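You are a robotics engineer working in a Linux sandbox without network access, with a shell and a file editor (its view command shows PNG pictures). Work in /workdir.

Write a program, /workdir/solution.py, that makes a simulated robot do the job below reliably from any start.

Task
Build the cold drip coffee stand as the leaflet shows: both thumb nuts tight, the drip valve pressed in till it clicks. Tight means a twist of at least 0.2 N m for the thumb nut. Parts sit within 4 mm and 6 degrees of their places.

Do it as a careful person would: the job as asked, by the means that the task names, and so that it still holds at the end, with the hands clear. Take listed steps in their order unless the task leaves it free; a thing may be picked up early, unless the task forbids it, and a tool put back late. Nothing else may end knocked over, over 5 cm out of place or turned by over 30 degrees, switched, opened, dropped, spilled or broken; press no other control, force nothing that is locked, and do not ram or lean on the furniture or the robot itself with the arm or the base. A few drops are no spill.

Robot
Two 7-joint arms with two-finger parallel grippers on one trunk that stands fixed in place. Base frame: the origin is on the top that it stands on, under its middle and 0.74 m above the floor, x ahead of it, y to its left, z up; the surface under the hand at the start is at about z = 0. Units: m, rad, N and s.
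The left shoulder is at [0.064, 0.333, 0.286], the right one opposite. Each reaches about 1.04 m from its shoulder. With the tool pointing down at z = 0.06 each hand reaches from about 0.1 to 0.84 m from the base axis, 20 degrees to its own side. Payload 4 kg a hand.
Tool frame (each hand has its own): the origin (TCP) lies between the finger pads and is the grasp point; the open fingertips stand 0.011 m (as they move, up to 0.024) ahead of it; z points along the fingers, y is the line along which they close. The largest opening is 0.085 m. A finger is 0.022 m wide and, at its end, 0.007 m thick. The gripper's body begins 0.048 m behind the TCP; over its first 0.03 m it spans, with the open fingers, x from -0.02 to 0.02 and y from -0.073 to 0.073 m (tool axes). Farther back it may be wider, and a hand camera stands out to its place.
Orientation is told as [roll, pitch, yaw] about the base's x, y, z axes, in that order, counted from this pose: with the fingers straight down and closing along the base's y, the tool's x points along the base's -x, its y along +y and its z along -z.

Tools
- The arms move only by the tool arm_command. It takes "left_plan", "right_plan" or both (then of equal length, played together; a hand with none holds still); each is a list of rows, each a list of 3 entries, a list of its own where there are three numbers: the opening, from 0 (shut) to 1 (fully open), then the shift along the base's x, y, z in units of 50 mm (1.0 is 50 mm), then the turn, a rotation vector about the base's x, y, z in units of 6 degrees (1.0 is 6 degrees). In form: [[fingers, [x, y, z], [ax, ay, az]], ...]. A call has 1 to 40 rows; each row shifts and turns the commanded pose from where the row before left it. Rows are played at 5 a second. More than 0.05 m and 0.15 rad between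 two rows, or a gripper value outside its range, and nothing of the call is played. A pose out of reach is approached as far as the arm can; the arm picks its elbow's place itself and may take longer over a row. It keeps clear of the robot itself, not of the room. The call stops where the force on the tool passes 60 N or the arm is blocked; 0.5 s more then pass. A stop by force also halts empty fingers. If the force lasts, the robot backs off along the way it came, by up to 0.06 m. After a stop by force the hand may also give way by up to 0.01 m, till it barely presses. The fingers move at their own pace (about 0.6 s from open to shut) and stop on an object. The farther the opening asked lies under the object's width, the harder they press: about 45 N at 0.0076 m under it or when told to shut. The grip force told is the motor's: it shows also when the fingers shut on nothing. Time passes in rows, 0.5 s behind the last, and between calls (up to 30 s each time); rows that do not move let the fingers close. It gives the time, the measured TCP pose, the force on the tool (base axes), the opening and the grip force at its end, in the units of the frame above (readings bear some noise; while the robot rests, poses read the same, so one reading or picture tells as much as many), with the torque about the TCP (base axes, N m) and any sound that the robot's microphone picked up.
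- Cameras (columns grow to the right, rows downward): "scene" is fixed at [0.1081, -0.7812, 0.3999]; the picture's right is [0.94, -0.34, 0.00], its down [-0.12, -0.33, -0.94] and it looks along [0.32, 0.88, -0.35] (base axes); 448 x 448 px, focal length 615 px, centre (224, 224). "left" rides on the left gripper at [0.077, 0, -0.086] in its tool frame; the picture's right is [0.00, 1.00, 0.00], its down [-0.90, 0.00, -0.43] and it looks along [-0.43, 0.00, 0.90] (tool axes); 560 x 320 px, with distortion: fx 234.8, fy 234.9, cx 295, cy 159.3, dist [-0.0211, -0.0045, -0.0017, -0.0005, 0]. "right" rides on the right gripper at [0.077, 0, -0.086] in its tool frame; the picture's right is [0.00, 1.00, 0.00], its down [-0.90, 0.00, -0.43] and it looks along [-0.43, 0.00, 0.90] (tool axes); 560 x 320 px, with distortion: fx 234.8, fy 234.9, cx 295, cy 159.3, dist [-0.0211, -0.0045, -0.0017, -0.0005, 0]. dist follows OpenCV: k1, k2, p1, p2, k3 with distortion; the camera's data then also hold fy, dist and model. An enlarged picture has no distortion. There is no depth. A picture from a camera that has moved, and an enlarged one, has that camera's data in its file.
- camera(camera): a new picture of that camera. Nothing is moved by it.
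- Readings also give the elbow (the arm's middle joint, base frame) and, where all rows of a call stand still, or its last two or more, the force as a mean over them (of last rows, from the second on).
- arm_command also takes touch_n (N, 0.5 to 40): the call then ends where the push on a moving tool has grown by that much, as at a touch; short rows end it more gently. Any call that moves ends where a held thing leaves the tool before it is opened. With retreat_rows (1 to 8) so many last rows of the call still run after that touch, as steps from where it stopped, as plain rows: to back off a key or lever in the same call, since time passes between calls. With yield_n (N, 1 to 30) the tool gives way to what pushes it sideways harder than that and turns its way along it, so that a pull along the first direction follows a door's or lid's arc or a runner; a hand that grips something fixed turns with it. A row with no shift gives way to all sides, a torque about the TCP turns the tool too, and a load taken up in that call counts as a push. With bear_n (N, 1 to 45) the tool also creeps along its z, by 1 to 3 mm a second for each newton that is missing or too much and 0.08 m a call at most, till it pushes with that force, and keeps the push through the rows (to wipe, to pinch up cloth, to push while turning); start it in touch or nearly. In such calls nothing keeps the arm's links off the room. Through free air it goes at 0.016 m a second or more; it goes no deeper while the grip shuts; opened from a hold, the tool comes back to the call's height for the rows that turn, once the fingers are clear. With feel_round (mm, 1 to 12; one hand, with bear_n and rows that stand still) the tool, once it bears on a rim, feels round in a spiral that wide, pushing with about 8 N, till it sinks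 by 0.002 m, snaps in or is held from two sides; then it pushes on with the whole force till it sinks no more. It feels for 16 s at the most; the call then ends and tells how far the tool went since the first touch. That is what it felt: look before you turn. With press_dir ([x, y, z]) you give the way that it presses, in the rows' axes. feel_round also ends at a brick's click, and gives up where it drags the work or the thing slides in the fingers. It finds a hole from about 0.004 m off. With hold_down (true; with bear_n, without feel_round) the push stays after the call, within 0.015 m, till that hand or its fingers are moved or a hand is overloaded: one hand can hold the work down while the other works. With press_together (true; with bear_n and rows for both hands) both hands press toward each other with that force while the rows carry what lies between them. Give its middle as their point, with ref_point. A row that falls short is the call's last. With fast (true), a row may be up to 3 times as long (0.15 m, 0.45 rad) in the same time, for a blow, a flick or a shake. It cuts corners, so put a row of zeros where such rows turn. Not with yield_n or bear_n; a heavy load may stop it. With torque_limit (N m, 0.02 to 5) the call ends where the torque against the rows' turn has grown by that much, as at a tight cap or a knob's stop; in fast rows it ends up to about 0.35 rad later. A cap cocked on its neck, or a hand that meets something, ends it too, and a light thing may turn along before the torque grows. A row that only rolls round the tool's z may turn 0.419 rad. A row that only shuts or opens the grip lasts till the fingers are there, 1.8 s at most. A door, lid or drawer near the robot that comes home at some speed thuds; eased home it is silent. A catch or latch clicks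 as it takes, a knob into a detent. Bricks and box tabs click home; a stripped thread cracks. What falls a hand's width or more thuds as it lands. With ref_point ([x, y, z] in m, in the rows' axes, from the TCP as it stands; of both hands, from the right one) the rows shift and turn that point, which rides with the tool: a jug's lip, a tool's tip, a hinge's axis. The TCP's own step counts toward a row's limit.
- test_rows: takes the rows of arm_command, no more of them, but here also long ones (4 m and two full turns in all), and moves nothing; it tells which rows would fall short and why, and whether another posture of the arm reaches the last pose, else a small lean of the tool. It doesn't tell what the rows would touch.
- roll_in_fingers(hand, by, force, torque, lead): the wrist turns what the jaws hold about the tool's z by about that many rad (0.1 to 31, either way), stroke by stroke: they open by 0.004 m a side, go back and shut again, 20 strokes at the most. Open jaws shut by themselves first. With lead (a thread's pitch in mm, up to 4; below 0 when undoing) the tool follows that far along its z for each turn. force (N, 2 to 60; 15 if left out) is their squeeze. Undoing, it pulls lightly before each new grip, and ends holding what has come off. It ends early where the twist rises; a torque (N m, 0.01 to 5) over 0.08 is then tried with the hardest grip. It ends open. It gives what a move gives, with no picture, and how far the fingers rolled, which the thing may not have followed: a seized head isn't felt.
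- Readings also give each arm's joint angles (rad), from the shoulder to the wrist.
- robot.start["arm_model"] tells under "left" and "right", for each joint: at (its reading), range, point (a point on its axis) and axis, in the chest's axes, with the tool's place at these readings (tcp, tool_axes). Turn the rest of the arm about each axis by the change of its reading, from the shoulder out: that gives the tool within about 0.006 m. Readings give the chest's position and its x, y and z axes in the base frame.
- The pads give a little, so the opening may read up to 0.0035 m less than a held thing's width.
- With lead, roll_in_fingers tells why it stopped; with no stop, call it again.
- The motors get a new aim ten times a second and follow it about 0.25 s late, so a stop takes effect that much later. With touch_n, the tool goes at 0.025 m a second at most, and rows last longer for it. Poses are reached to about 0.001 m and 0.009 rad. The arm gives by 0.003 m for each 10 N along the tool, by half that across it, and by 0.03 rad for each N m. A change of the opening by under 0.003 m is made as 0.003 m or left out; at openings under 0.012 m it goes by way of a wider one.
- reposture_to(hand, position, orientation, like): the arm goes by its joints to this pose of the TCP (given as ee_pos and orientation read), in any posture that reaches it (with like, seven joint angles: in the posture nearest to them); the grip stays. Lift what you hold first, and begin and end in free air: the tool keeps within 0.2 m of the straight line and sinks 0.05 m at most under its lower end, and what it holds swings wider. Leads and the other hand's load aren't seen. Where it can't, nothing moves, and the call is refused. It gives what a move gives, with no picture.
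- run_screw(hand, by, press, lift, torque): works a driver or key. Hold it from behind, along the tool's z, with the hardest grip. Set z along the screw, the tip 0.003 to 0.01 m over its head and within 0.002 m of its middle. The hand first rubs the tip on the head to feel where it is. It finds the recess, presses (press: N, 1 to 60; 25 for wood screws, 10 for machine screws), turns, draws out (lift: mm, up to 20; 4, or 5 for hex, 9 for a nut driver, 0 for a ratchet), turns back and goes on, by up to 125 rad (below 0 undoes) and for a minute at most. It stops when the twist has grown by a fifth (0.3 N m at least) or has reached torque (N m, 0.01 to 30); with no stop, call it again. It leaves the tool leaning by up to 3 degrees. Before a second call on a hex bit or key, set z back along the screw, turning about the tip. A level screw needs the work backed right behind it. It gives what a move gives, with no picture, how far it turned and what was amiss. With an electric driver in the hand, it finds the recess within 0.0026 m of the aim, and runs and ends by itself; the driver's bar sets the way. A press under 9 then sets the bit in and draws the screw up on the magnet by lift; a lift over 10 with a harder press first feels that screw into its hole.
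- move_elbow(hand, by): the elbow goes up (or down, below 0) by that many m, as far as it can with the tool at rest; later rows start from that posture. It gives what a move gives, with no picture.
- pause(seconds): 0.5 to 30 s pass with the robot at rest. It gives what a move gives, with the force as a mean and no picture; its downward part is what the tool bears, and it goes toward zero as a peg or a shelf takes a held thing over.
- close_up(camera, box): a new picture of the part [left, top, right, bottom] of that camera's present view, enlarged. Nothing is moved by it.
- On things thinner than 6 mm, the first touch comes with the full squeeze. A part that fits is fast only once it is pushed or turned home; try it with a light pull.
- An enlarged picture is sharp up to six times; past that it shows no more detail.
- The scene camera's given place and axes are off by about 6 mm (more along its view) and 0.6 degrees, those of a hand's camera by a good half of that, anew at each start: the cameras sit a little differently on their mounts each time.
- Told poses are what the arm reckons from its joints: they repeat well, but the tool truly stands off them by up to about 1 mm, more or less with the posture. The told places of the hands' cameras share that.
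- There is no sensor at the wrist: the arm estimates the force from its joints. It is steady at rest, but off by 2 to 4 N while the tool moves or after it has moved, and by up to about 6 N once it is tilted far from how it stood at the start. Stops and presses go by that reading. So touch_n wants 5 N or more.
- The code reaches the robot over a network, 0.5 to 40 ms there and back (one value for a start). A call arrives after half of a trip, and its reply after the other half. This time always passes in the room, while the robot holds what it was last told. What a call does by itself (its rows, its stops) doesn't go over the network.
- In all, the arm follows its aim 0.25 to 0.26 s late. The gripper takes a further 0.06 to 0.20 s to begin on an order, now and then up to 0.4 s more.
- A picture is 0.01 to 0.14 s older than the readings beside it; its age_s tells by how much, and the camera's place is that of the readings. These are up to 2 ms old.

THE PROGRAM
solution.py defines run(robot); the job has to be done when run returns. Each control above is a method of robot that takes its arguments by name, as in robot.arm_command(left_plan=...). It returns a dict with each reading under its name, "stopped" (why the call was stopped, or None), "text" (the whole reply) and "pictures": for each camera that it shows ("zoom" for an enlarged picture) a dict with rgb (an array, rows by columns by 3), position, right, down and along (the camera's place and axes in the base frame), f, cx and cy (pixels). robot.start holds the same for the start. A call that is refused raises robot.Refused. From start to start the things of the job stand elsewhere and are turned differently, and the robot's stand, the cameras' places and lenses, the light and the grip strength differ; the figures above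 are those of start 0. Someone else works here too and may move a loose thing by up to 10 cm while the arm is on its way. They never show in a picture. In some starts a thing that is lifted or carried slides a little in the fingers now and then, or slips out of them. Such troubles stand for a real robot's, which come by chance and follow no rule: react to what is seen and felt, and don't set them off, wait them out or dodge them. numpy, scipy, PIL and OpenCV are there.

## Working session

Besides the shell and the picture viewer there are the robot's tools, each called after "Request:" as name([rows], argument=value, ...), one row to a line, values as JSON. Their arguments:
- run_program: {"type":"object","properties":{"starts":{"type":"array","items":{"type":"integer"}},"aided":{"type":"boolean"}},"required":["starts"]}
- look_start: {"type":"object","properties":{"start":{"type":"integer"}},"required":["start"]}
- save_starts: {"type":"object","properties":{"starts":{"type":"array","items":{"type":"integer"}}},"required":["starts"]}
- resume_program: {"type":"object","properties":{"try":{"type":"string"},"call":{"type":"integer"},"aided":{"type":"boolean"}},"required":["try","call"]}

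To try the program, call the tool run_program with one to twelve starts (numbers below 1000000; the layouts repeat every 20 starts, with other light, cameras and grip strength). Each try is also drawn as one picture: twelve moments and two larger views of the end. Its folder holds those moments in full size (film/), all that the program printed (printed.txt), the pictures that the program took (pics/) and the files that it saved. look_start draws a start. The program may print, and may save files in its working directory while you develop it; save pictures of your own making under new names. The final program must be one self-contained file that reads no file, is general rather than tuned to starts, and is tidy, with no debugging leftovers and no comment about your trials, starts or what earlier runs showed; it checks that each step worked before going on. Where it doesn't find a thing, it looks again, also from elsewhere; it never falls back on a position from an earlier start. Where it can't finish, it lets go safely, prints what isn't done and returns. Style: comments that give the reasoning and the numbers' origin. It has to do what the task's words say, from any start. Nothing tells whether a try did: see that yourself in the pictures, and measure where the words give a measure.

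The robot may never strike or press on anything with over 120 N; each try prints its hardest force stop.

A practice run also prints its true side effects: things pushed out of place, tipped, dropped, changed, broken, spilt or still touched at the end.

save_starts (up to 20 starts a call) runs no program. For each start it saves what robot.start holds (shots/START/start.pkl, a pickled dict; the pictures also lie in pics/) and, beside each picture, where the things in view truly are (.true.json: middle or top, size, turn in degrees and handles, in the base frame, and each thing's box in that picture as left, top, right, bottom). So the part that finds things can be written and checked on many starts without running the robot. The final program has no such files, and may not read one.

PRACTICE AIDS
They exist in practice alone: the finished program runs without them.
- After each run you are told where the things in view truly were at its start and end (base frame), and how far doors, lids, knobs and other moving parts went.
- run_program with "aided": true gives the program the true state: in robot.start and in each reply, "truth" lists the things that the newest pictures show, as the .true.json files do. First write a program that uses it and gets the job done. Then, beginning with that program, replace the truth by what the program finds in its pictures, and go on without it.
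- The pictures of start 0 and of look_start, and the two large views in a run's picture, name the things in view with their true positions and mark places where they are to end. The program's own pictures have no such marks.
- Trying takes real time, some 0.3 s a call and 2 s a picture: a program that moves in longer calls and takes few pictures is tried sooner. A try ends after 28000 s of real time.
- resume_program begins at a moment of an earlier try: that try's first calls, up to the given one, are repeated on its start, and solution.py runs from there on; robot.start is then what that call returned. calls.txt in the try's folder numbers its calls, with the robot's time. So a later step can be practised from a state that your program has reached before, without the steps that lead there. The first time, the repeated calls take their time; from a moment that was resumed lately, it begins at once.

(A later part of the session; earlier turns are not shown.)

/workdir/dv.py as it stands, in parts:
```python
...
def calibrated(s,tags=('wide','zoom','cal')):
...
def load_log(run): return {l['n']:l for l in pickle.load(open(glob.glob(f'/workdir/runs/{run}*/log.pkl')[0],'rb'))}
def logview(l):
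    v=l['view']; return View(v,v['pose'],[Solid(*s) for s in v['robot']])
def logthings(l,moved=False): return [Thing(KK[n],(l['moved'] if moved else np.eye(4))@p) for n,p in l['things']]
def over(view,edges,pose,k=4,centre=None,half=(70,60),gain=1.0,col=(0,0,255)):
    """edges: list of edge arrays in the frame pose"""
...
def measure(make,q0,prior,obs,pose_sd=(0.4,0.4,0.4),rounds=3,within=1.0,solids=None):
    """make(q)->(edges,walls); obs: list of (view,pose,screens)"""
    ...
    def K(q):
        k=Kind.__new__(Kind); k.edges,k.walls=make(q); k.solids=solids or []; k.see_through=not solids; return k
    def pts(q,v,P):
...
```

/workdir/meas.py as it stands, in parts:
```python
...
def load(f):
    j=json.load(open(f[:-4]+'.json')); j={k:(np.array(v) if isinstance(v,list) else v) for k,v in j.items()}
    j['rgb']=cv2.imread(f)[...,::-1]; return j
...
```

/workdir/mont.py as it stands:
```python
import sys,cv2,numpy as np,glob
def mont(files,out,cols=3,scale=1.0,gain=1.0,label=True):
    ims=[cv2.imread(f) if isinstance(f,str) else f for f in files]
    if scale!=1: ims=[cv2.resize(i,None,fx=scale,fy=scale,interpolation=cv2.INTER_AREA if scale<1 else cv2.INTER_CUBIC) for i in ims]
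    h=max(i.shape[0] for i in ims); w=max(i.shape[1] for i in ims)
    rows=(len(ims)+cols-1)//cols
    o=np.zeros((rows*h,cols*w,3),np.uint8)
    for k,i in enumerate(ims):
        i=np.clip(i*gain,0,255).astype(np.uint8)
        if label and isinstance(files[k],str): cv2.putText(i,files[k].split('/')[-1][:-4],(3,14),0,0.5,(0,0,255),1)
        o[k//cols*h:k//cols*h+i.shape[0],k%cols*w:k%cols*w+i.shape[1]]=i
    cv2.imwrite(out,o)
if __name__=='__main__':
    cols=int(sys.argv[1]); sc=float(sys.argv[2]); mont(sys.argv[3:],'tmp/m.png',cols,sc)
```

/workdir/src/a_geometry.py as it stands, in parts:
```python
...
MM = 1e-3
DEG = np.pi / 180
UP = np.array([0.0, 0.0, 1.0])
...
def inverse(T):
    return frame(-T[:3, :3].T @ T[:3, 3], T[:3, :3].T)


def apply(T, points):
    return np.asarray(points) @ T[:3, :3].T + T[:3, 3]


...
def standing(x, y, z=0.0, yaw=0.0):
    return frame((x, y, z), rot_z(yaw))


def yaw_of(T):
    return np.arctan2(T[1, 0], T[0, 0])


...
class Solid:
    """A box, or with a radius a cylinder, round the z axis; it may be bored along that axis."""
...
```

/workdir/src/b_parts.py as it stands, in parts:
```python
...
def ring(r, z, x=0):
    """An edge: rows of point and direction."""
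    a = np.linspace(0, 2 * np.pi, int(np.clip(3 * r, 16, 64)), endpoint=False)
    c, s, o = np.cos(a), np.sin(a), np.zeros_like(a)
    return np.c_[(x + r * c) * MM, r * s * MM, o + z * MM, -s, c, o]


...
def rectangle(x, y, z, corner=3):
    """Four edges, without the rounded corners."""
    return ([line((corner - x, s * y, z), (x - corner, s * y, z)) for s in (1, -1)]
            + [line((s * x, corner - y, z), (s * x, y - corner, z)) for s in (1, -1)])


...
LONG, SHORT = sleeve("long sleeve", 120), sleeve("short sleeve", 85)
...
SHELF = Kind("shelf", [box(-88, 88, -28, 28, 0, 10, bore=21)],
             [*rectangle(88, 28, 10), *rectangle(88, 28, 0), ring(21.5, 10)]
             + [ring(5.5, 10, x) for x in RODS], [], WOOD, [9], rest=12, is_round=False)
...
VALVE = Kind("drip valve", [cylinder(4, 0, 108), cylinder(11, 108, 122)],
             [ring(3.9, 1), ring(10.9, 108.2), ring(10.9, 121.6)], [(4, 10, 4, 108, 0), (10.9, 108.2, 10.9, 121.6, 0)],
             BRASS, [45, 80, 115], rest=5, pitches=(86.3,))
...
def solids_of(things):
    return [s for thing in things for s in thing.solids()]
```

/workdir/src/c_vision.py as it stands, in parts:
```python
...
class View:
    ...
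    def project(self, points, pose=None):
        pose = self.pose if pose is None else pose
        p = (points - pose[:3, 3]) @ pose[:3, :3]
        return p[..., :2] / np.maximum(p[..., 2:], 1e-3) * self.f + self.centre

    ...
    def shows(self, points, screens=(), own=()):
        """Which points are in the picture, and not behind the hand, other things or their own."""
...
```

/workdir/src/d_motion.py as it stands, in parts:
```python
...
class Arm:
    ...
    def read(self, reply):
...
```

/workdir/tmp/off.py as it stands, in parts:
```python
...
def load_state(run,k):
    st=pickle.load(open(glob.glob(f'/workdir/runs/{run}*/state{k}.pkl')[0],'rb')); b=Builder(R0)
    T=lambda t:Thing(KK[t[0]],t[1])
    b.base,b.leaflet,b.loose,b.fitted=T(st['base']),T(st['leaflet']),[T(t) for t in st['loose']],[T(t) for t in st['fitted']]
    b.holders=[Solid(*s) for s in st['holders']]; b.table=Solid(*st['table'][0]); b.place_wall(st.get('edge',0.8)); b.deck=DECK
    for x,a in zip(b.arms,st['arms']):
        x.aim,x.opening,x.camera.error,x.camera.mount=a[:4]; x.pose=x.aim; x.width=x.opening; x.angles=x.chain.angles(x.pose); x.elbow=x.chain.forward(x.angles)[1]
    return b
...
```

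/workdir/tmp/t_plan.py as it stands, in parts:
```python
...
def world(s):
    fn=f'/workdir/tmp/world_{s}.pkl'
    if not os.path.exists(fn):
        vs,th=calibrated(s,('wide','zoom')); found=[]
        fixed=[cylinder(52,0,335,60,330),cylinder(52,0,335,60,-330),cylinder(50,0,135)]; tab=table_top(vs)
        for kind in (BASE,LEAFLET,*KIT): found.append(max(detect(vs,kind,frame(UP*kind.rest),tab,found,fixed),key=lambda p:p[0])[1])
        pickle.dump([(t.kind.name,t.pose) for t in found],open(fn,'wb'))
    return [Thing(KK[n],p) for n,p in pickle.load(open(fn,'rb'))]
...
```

View /workdir/tmp/m.png

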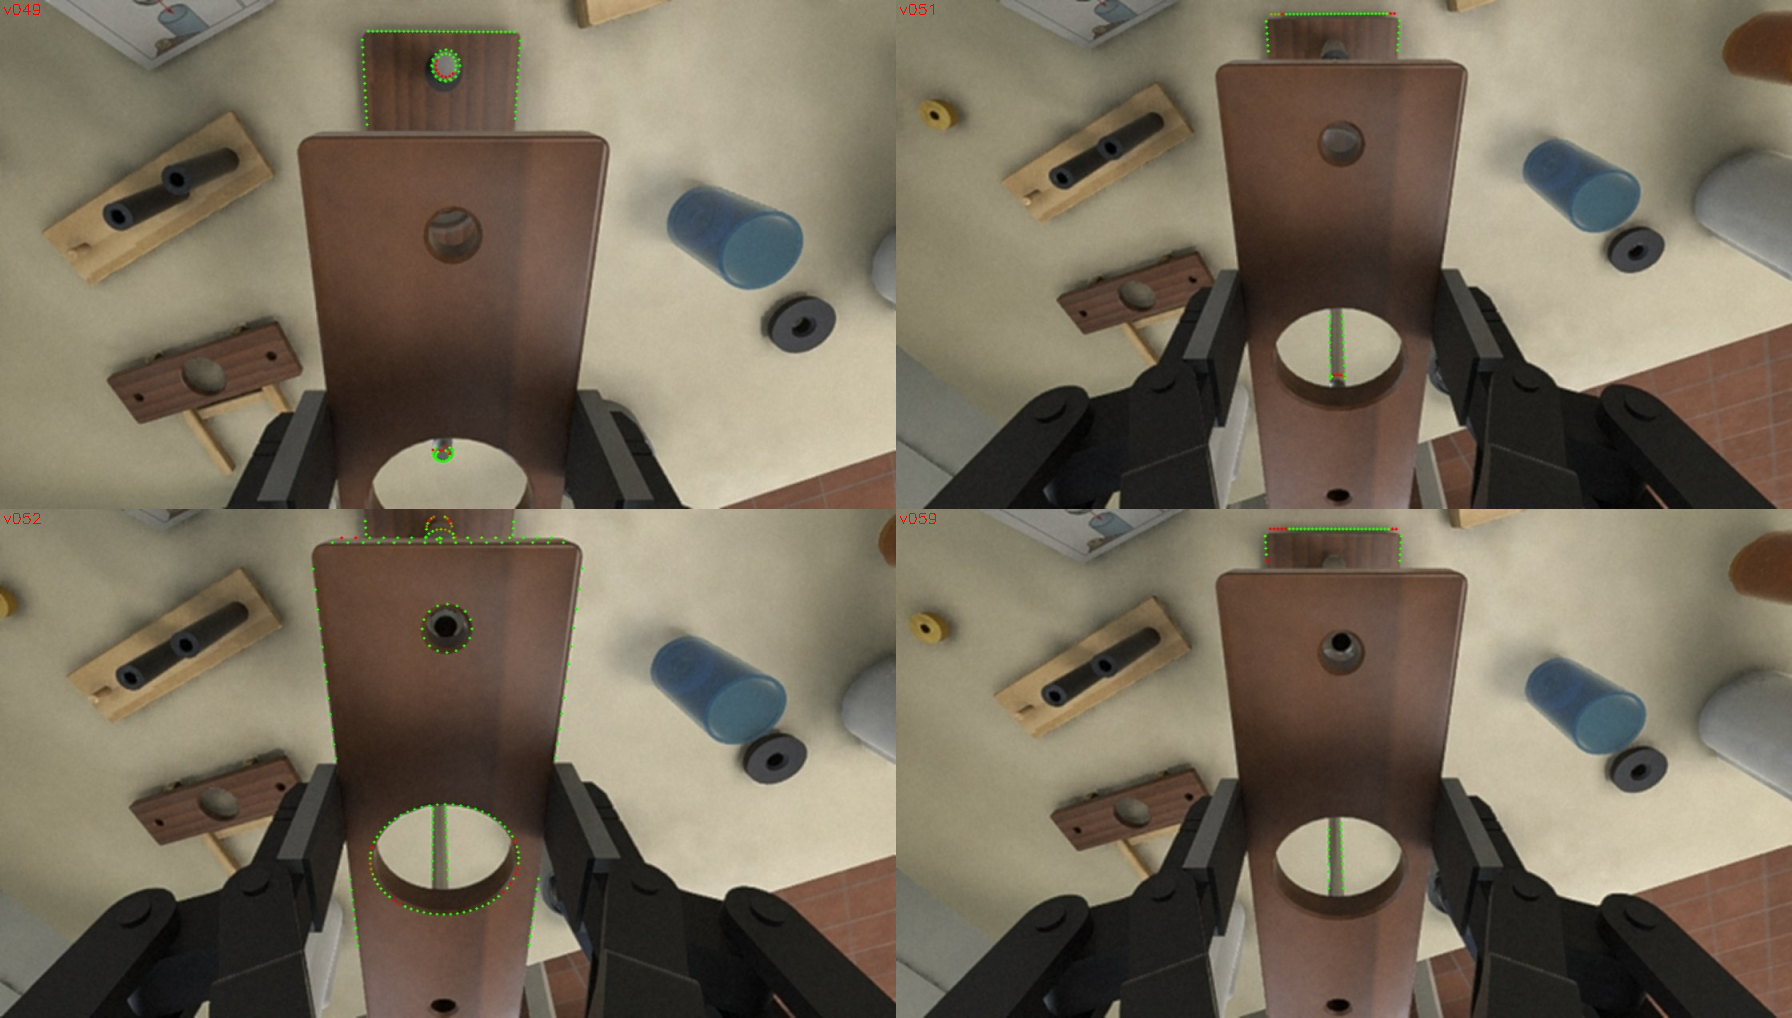

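```bash
cd /workdir; cat > tmp/t_hold.py <<'E'
exec(open('/workdir/tmp/t_plan.py').read().split("if __name__")[0])
import json
for s in range(20):
    t=json.load(open(glob.glob(f'/workdir/shots/{s}/pics/*scene.true.json')[0])); t=t if isinstance(t,list) else t['things']
    W=world(20+s); S=np.array([x.pose[:2,3] for x in W if x.kind in (LONG,SHORT)]); c=S.mean(0); u,sv,vt=np.linalg.svd(S-c)
    H=[x for x in W if x.kind is SHELF]; d=(inverse(H[0].pose)@H[1].pose)
    print(s,((S-c)@vt.T/MM).round(1).tolist(),(d[:2,3]/MM).round(1),round(yaw_of(d)/DEG,1))
obsB=[];obsV=[];obsS=[]
for s in (20,21,22,23,24,26):
    vs,th=calibrated(s,('wide','zoom'))
    S=[x for x in th if x.kind in (LONG,SHORT)]; c=np.mean([x.pose[:2,3] for x in S],0)
    V=[x for x in th if x.kind is VALVE][0]; H=[x for x in th if x.kind is SHELF]
    for v in vs:
        obsB.append((v,standing(*c,0,yaw_of(S[0].pose)),solids_of(th)))
        obsV.append((v,standing(*V.pose[:2,3],0,yaw_of(V.pose)),solids_of(th)))
        obsS.append((v,standing(*(H[0].pose+H[1].pose)[:2,3]/2,0,yaw_of(H[0].pose)),solids_of(th)))
ims=[]
def near(obs,n):
    o=[x for x in obs if x[0].shows(x[1][None,:3,3]+UP*0.04)[0] and np.abs(x[0].project(x[1][None,:3,3])[0]-x[0].size/2).max()<130]
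    return o[::max(1,len(o)//n)][:n]
for v,P,_ in near(obsB,4): ims.append(over(v,rectangle(100,25,10),P,k=2,half=(130,110)))
for v,P,_ in near(obsV,4): ims.append(over(v,rectangle(28,28,32),P,k=4,half=(65,55)))
for v,P,_ in near(obsS,4): ims.append(over(v,[e+[x*MM,0,0,0,0,0] for x in (45,-45) for e in rectangle(6,90,12,0)]+rectangle(39,4,7,0),P,k=2,half=(130,110)))
cv2.imwrite('/workdir/tmp/m.png',np.vstack([np.hstack(ims[i:i+4]) for i in (0,4,8)]))
pickle.dump(0,open('/tmp/x','wb'))
E
python3 tmp/t_hold.py
```

```text
0 [[-75.3, 0.1], [-25.1, -0.3], [75.2, -0.1], [25.1, 0.3]] [  1.  -90.6] 0.3
1 [[-25.0, 0.1], [-75.1, -0.1], [75.1, -0.1], [25.1, 0.2]] [  0.1 -90. ] -0.2
2 [[-74.9, 0.1], [-25.2, -0.2], [75.1, -0.0], [25.0, 0.1]] [ -0.3 -89.8] -0.0
3 [[-75.0, 0.0], [-24.9, -0.0], [74.9, 0.0], [24.9, -0.1]] [-0.4 89.9] -0.0
4 [[-74.6, 0.2], [-24.9, -0.2], [74.7, 0.2], [24.8, -0.2]] [-0.4 89.6] 0.1
5 [[-74.9, 0.0], [-25.0, -0.1], [74.9, 0.0], [25.0, 0.0]] [  1.  -89.7] 0.2
6 [[-75.0, 0.0], [-25.2, -0.0], [75.2, 0.0], [25.1, -0.0]] [-0.5 89.8] 0.1
7 [[-75.6, 0.4], [-25.5, -0.5], [25.4, -0.2], [75.7, 0.3]] [  0.1 -89.6] 0.1
8 [[-75.8, 0.3], [-24.7, -0.3], [75.2, 0.2], [25.3, -0.1]] [ 0.4 90.1] 0.3
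9 [[-75.4, 0.0], [-25.0, -0.0], [25.3, -0.0], [75.1, 0.0]] [  0.4 -90.2] -0.2
10 [[-25.3, 0.1], [-75.3, -0.1], [75.2, -0.1], [25.4, 0.1]] [  0.2 -89.7] -0.2
11 [[-75.2, 0.1], [-25.2, -0.1], [75.3, 0.0], [25.1, -0.0]] [-0.2 89.8] 0.2
12 [[-75.3, 0.1], [-24.5, -0.2], [74.7, 0.1], [25.1, 0.0]] [  0.1 -89.3] -0.1
13 [[-75.5, 0.1], [-24.8, -0.1], [75.1, 0.1], [25.2, -0.1]] [  0.7 -89.4] 0.1
14 [[-25.6, 0.2], [-75.5, -0.0], [75.6, 0.2], [25.5, -0.3]] [ 0.5 90.4] 0.3
15 [[-74.7, 0.2], [-25.4, -0.3], [75.3, 0.1], [24.8, 0.0]] [-0.3 89.9] -0.2
16 [[-75.3, -0.3], [-25.5, -0.1], [76.5, -0.6], [24.2, 0.9]] [-0.1 89.6] 0.1
17 [[-74.8, 0.2], [-25.1, -0.4], [75.1, 0.0], [24.8, 0.2]] [  0.7 -89.3] 0.0
18 [[-75.3, 0.0], [-24.8, -0.0], [75.1, 0.0], [25.0, -0.0]] [  0.2 -90.2] -0.2
19 [[-25.3, 0.2], [-75.3, -0.1], [75.2, 0.1], [25.4, -0.2]] [ 0.5 90. ] -0.2Traceback (most recent call last):
  File "/workdir/tmp/t_hold.py", line 16, in <module>
    obsS.append((v,standing(*(H[0].pose+H[1].pose)[:2,3]/2,0,yaw_of(H[0].pose)),solids_of(th)))
                                        ~^^^
IndexError: list index out of range
```

View /workdir/tmp/m.png

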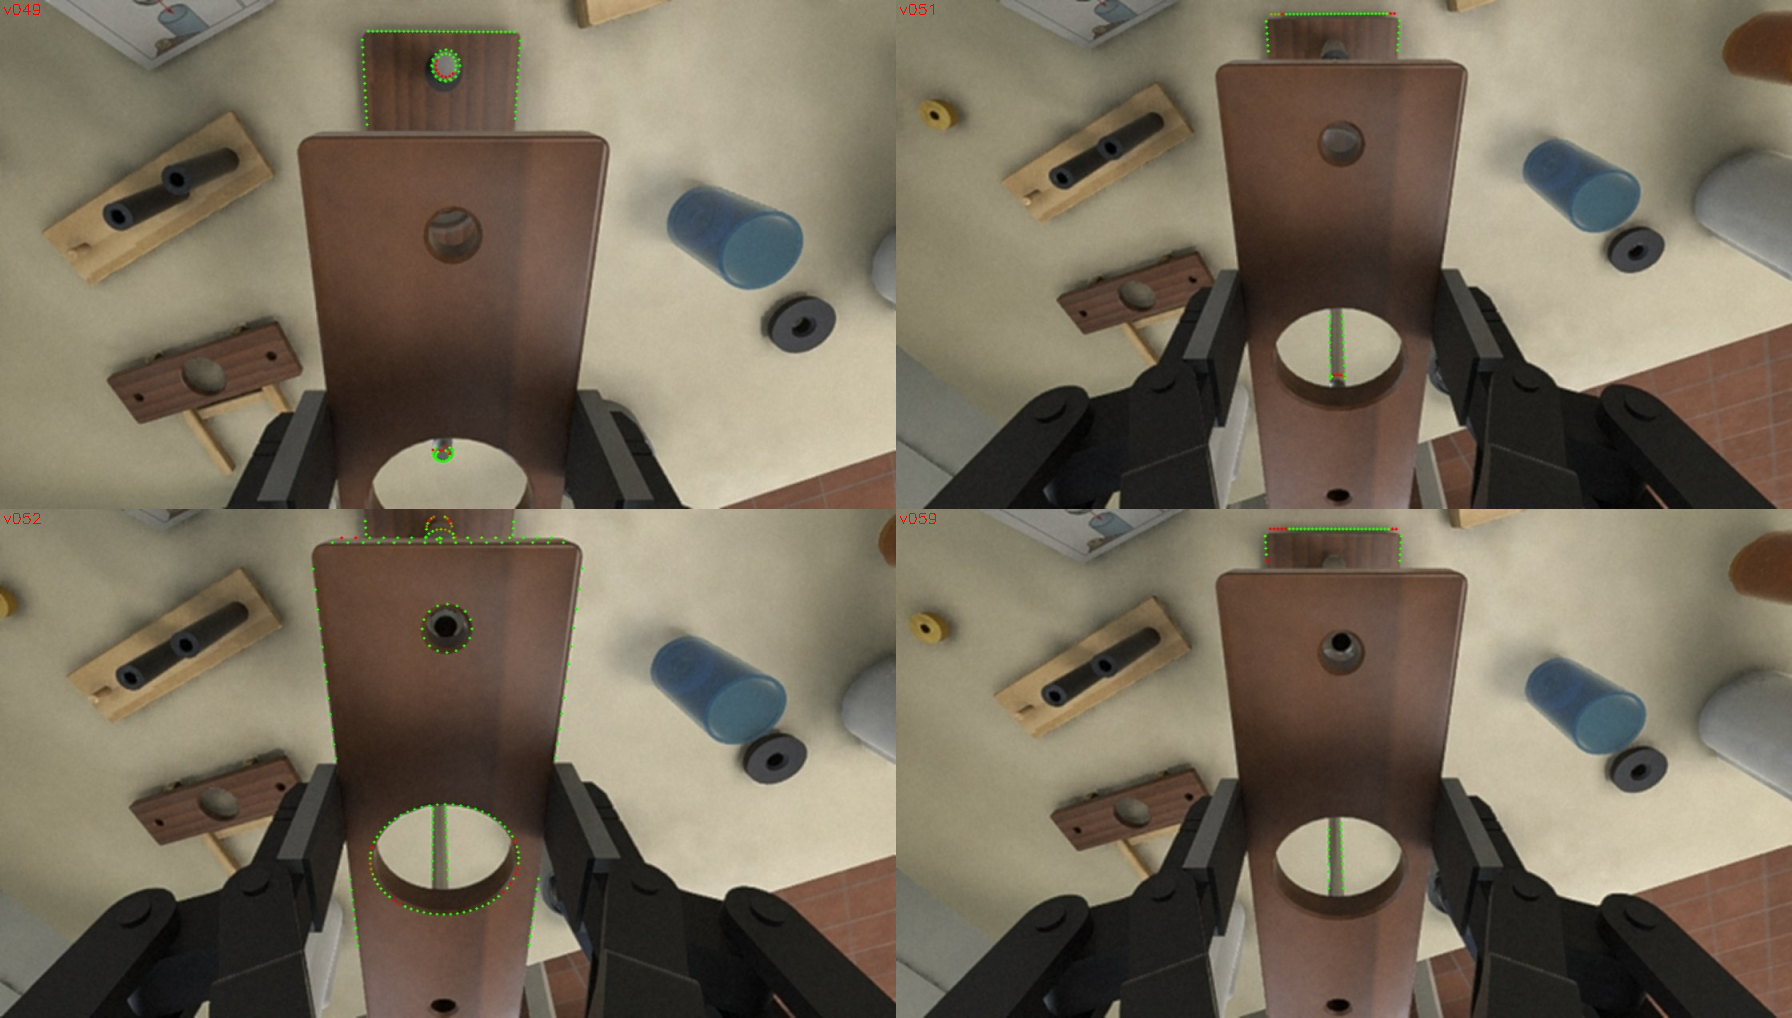

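```bash
cd /workdir; cat > tmp/t_hold.py <<'E'
exec(open('/workdir/tmp/t_plan.py').read().split("if __name__")[0])
obsB=[];obsV=[];obsS=[]
for s in (20,21,22,23,24,26):
    vs,th=calibrated(s,('wide','zoom')); W=world(s)
    S=np.array([x.pose[:2,3] for x in W if x.kind in (LONG,SHORT)]); c=S.mean(0); d=np.linalg.svd(S-c)[2][0]
    V=[x for x in th if x.kind is VALVE]; H=[x for x in W if x.kind is SHELF]
    for v in vs:
        obsB.append((v,standing(*c,0,np.arctan2(d[1],d[0])),solids_of(W)))
        if V: obsV.append((v,standing(*V[0].pose[:2,3],0,yaw_of(V[0].pose)),solids_of(W)))
        obsS.append((v,standing(*(H[0].pose+H[1].pose)[:2,3]/2,0,yaw_of(H[0].pose)),solids_of(W)))
ims=[]
def near(obs,n):
    o=[x for x in obs if x[0].shows(x[1][None,:3,3]+UP*0.04)[0] and np.abs(x[0].project(x[1][None,:3,3])[0]-x[0].size/2).max()<130]
    return o[::max(1,len(o)//n)][:n]
for v,P,_ in near(obsB,4): ims.append(over(v,rectangle(100,25,10),P,k=2,half=(130,110)))
for v,P,_ in near(obsV,4): ims.append(over(v,rectangle(28,28,32),P,k=4,half=(65,55)))
for v,P,_ in near(obsS,4): ims.append(over(v,[e+[x*MM,0,0,0,0,0] for x in (45,-45) for e in rectangle(6,90,12,0)]+rectangle(39,4,7,0),P,k=2,half=(130,110)))
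cv2.imwrite('/workdir/tmp/m.png',np.vstack([np.hstack(ims[i:i+4]) for i in (0,4,8)]))
E
python3 tmp/t_hold.py
```

```text
(no output)
```

View /workdir/tmp/m.png

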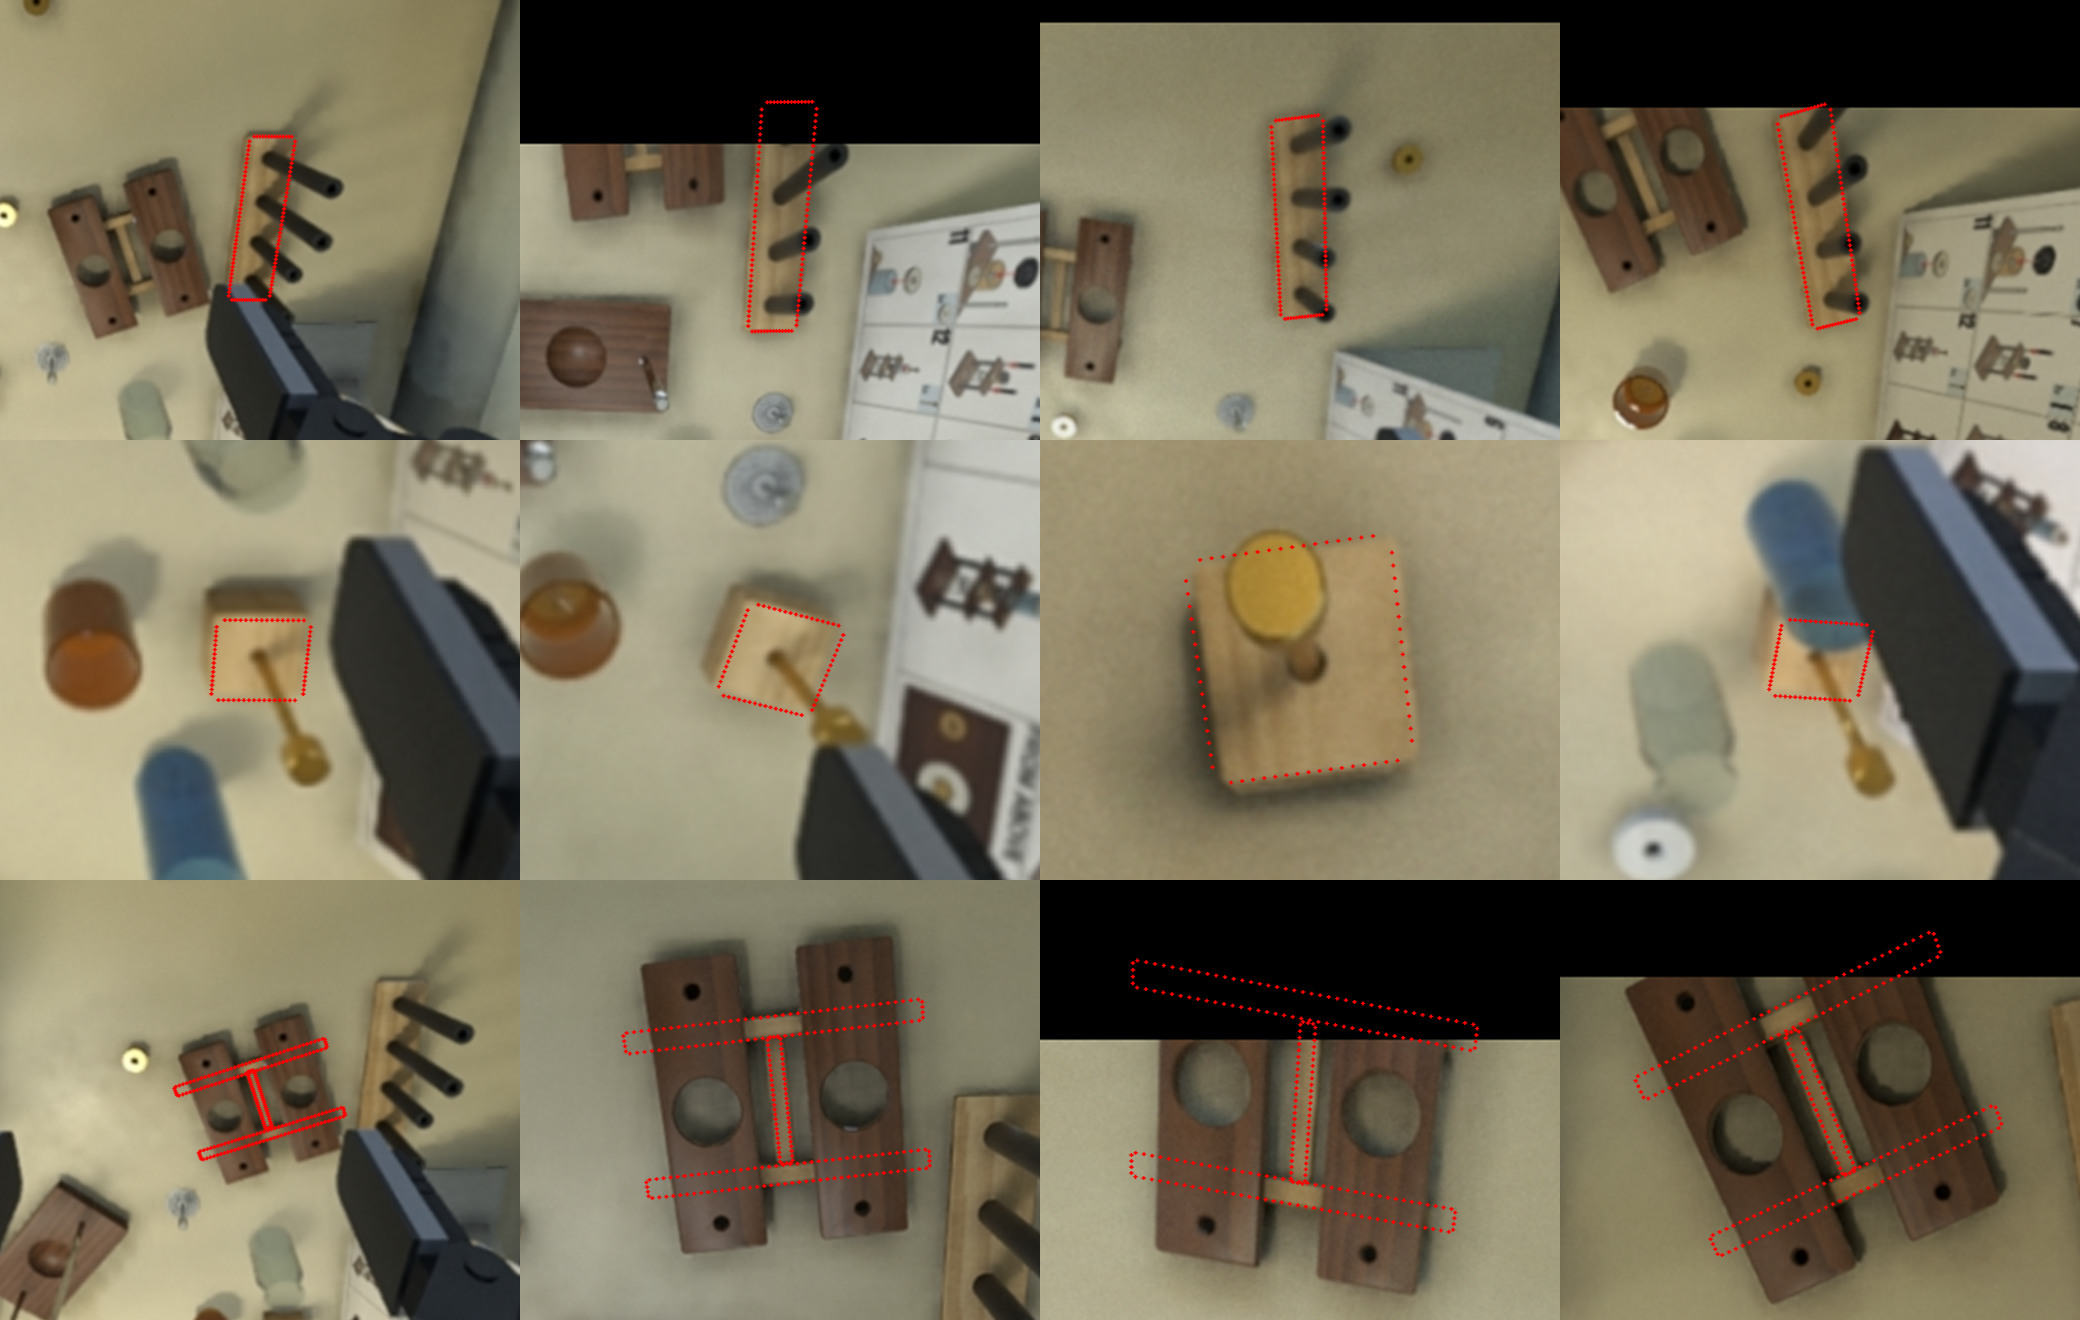

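```bash
cd /workdir; cat > tmp/t_hold2.py <<'E'
exec(open('/workdir/tmp/t_plan.py').read().split("if __name__")[0])
obsV=[];obsS=[];obsB=[]
for s in (20,21,22,23,24,26):
    vs,th=calibrated(s,('wide','zoom')); W=world(s); V=[x for x in th if x.kind is VALVE]
    for v in vs:
        if V: obsV.append((v,standing(*V[0].pose[:2,3],0,yaw_of(V[0].pose)),solids_of(W)))
measure(lambda q:(rectangle(q[0],q[1],q[2]),[]),[30,30,30],[2,2,3],obsV,within=1.5)
for run in ('034_start84','034_start86','034_start80','034_start96'):
    b=load_state(run,0); H=[x for x in b.loose if x.kind is SHELF]; P=standing(*(H[0].pose+H[1].pose)[:2,3]/2,0,yaw_of(H[0].pose))
    S=np.array([x.pose[:2,3] for x in b.loose if x.kind in (LONG,SHORT)]); c=S.mean(0); d=np.linalg.svd(S-c)[2][0]; Q=standing(*c,0,np.arctan2(d[1],d[0]))
    for n,l in load_log(run).items():
        if n>150 and 'screens' in l:
            v=logview(l); scr=[Solid(*s) for s in l['screens']]+solids_of(logthings(l))
            if v.shows(apply(P,np.vstack(rectangle(45,70,12))[:,:3]),scr).mean()>0.7: obsS.append((v,P,scr))
            if v.shows(apply(Q,np.vstack(rectangle(100,25,10))[:,:3]),scr).mean()>0.7: obsB.append((v,Q,scr))
print(len(obsS),len(obsB))
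mk=lambda q:([e+[x*MM,0,0,0,0,0] for x in (q[0],-q[0]) for e in rectangle(q[1],q[2],q[3],0)]+rectangle(39,q[4],q[5],0)[:2],[])
q,_=measure(mk,[45,6,70,12,5,7],[2,2,4,0.1,2,3],obsS[::2],within=2)
ims=[over(v,mk(q)[0],P,k=3,half=(90,70)) for v,P,_ in obsS[::len(obsS)//4][:4]]
mb=lambda q:(rectangle(q[0],q[1],10)+[ring(q[2],q[3],x) for x in (-75,-25,25,75)],[(q[2],11,q[2],q[3],x) for x in (-75,-25,25,75)])
q,_=measure(mb,[100,25,4,30],[2,2,1,4],obsB[::2],within=2)
ims+=[over(v,mb(q)[0],P,k=3,half=(90,70)) for v,P,_ in obsB[::len(obsB)//4][:4]]
cv2.imwrite('/workdir/tmp/m.png',np.vstack([np.hstack(ims[i:i+4]) for i in (0,4)]))
E
python3 tmp/t_hold2.py
```

```text
Traceback (most recent call last):
  File "/workdir/tmp/t_hold2.py", line 7, in <module>
    measure(lambda q:(rectangle(q[0],q[1],q[2]),[]),[30,30,30],[2,2,3],obsV,within=1.5)
    ~~~~~~~^^^^^^^^^^^^^^^^^^^^^^^^^^^^^^^^^^^^^^^^^^^^^^^^^^^^^^^^^^^^^^^^^^^^^^^^^^^^
  File "<string>", line 98, in measure
  File "<string>", line 93, in pts
  File "<string>", line 367, in contour
AttributeError: 'Kind' object has no attribute 'height'
```

View /workdir/tmp/m.png

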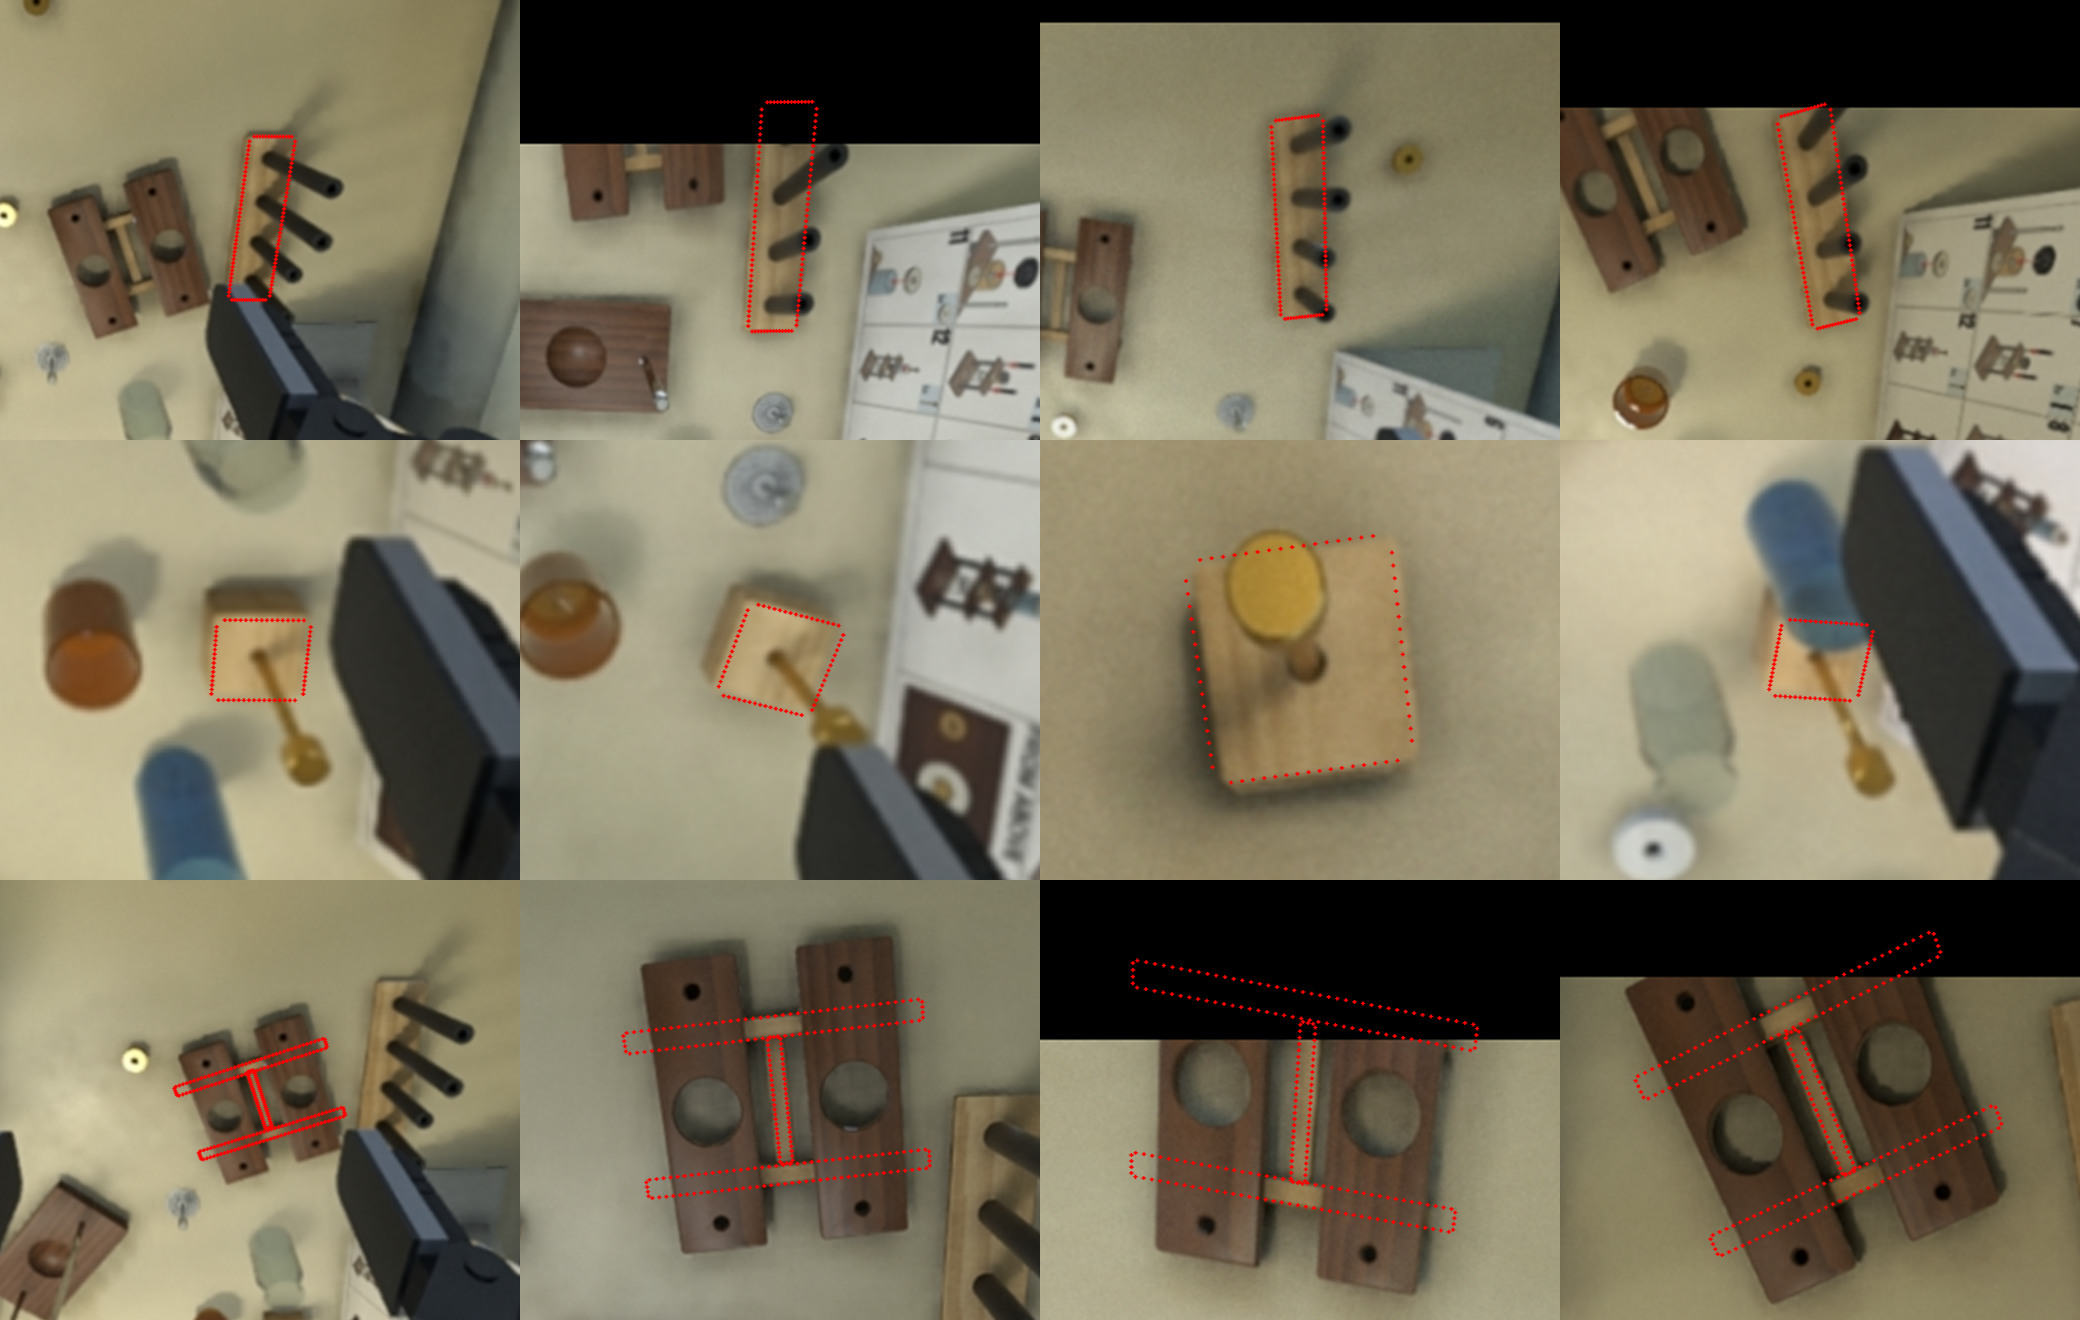

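```bash
cd /workdir; sed -i 's/k.see_through=not solids; return k/k.height=0; k.through=[]; return k/' dv.py; python3 tmp/t_hold2.py
```

```text
q [28.585 29.251 30.12 ] 
err [0.086 0.092 0.227] 
clear per edge [0.311 0.646 0.561 0.745] 
off mean [-0.022  0.169  0.   ] sd [0.193 0.272 0.142]
24 36
q [45.055  5.401 73.162 11.859  5.156  5.016] 
err [0.056 0.058 0.323 0.091 0.067 0.288] 
clear per edge [0.188 0.219 0.647 0.92  0.057 0.178 0.604 0.881 0.788 0.776] 
off mean [ 0.017 -0.25  -0.191] sd [0.329 0.472 0.354]
q [99.42  26.848  4.234 30.3  ] 
err [0.063 0.068 0.028 0.122] 
clear per edge [0.72  0.762 0.877 0.575 0.504 0.432 0.483 0.484 0.69  0.445 0.651 0.533 0.667 0.508 0.646 0.403] 
off mean [-0.311 -0.625 -0.512] sd [0.674 0.556 0.307]
```

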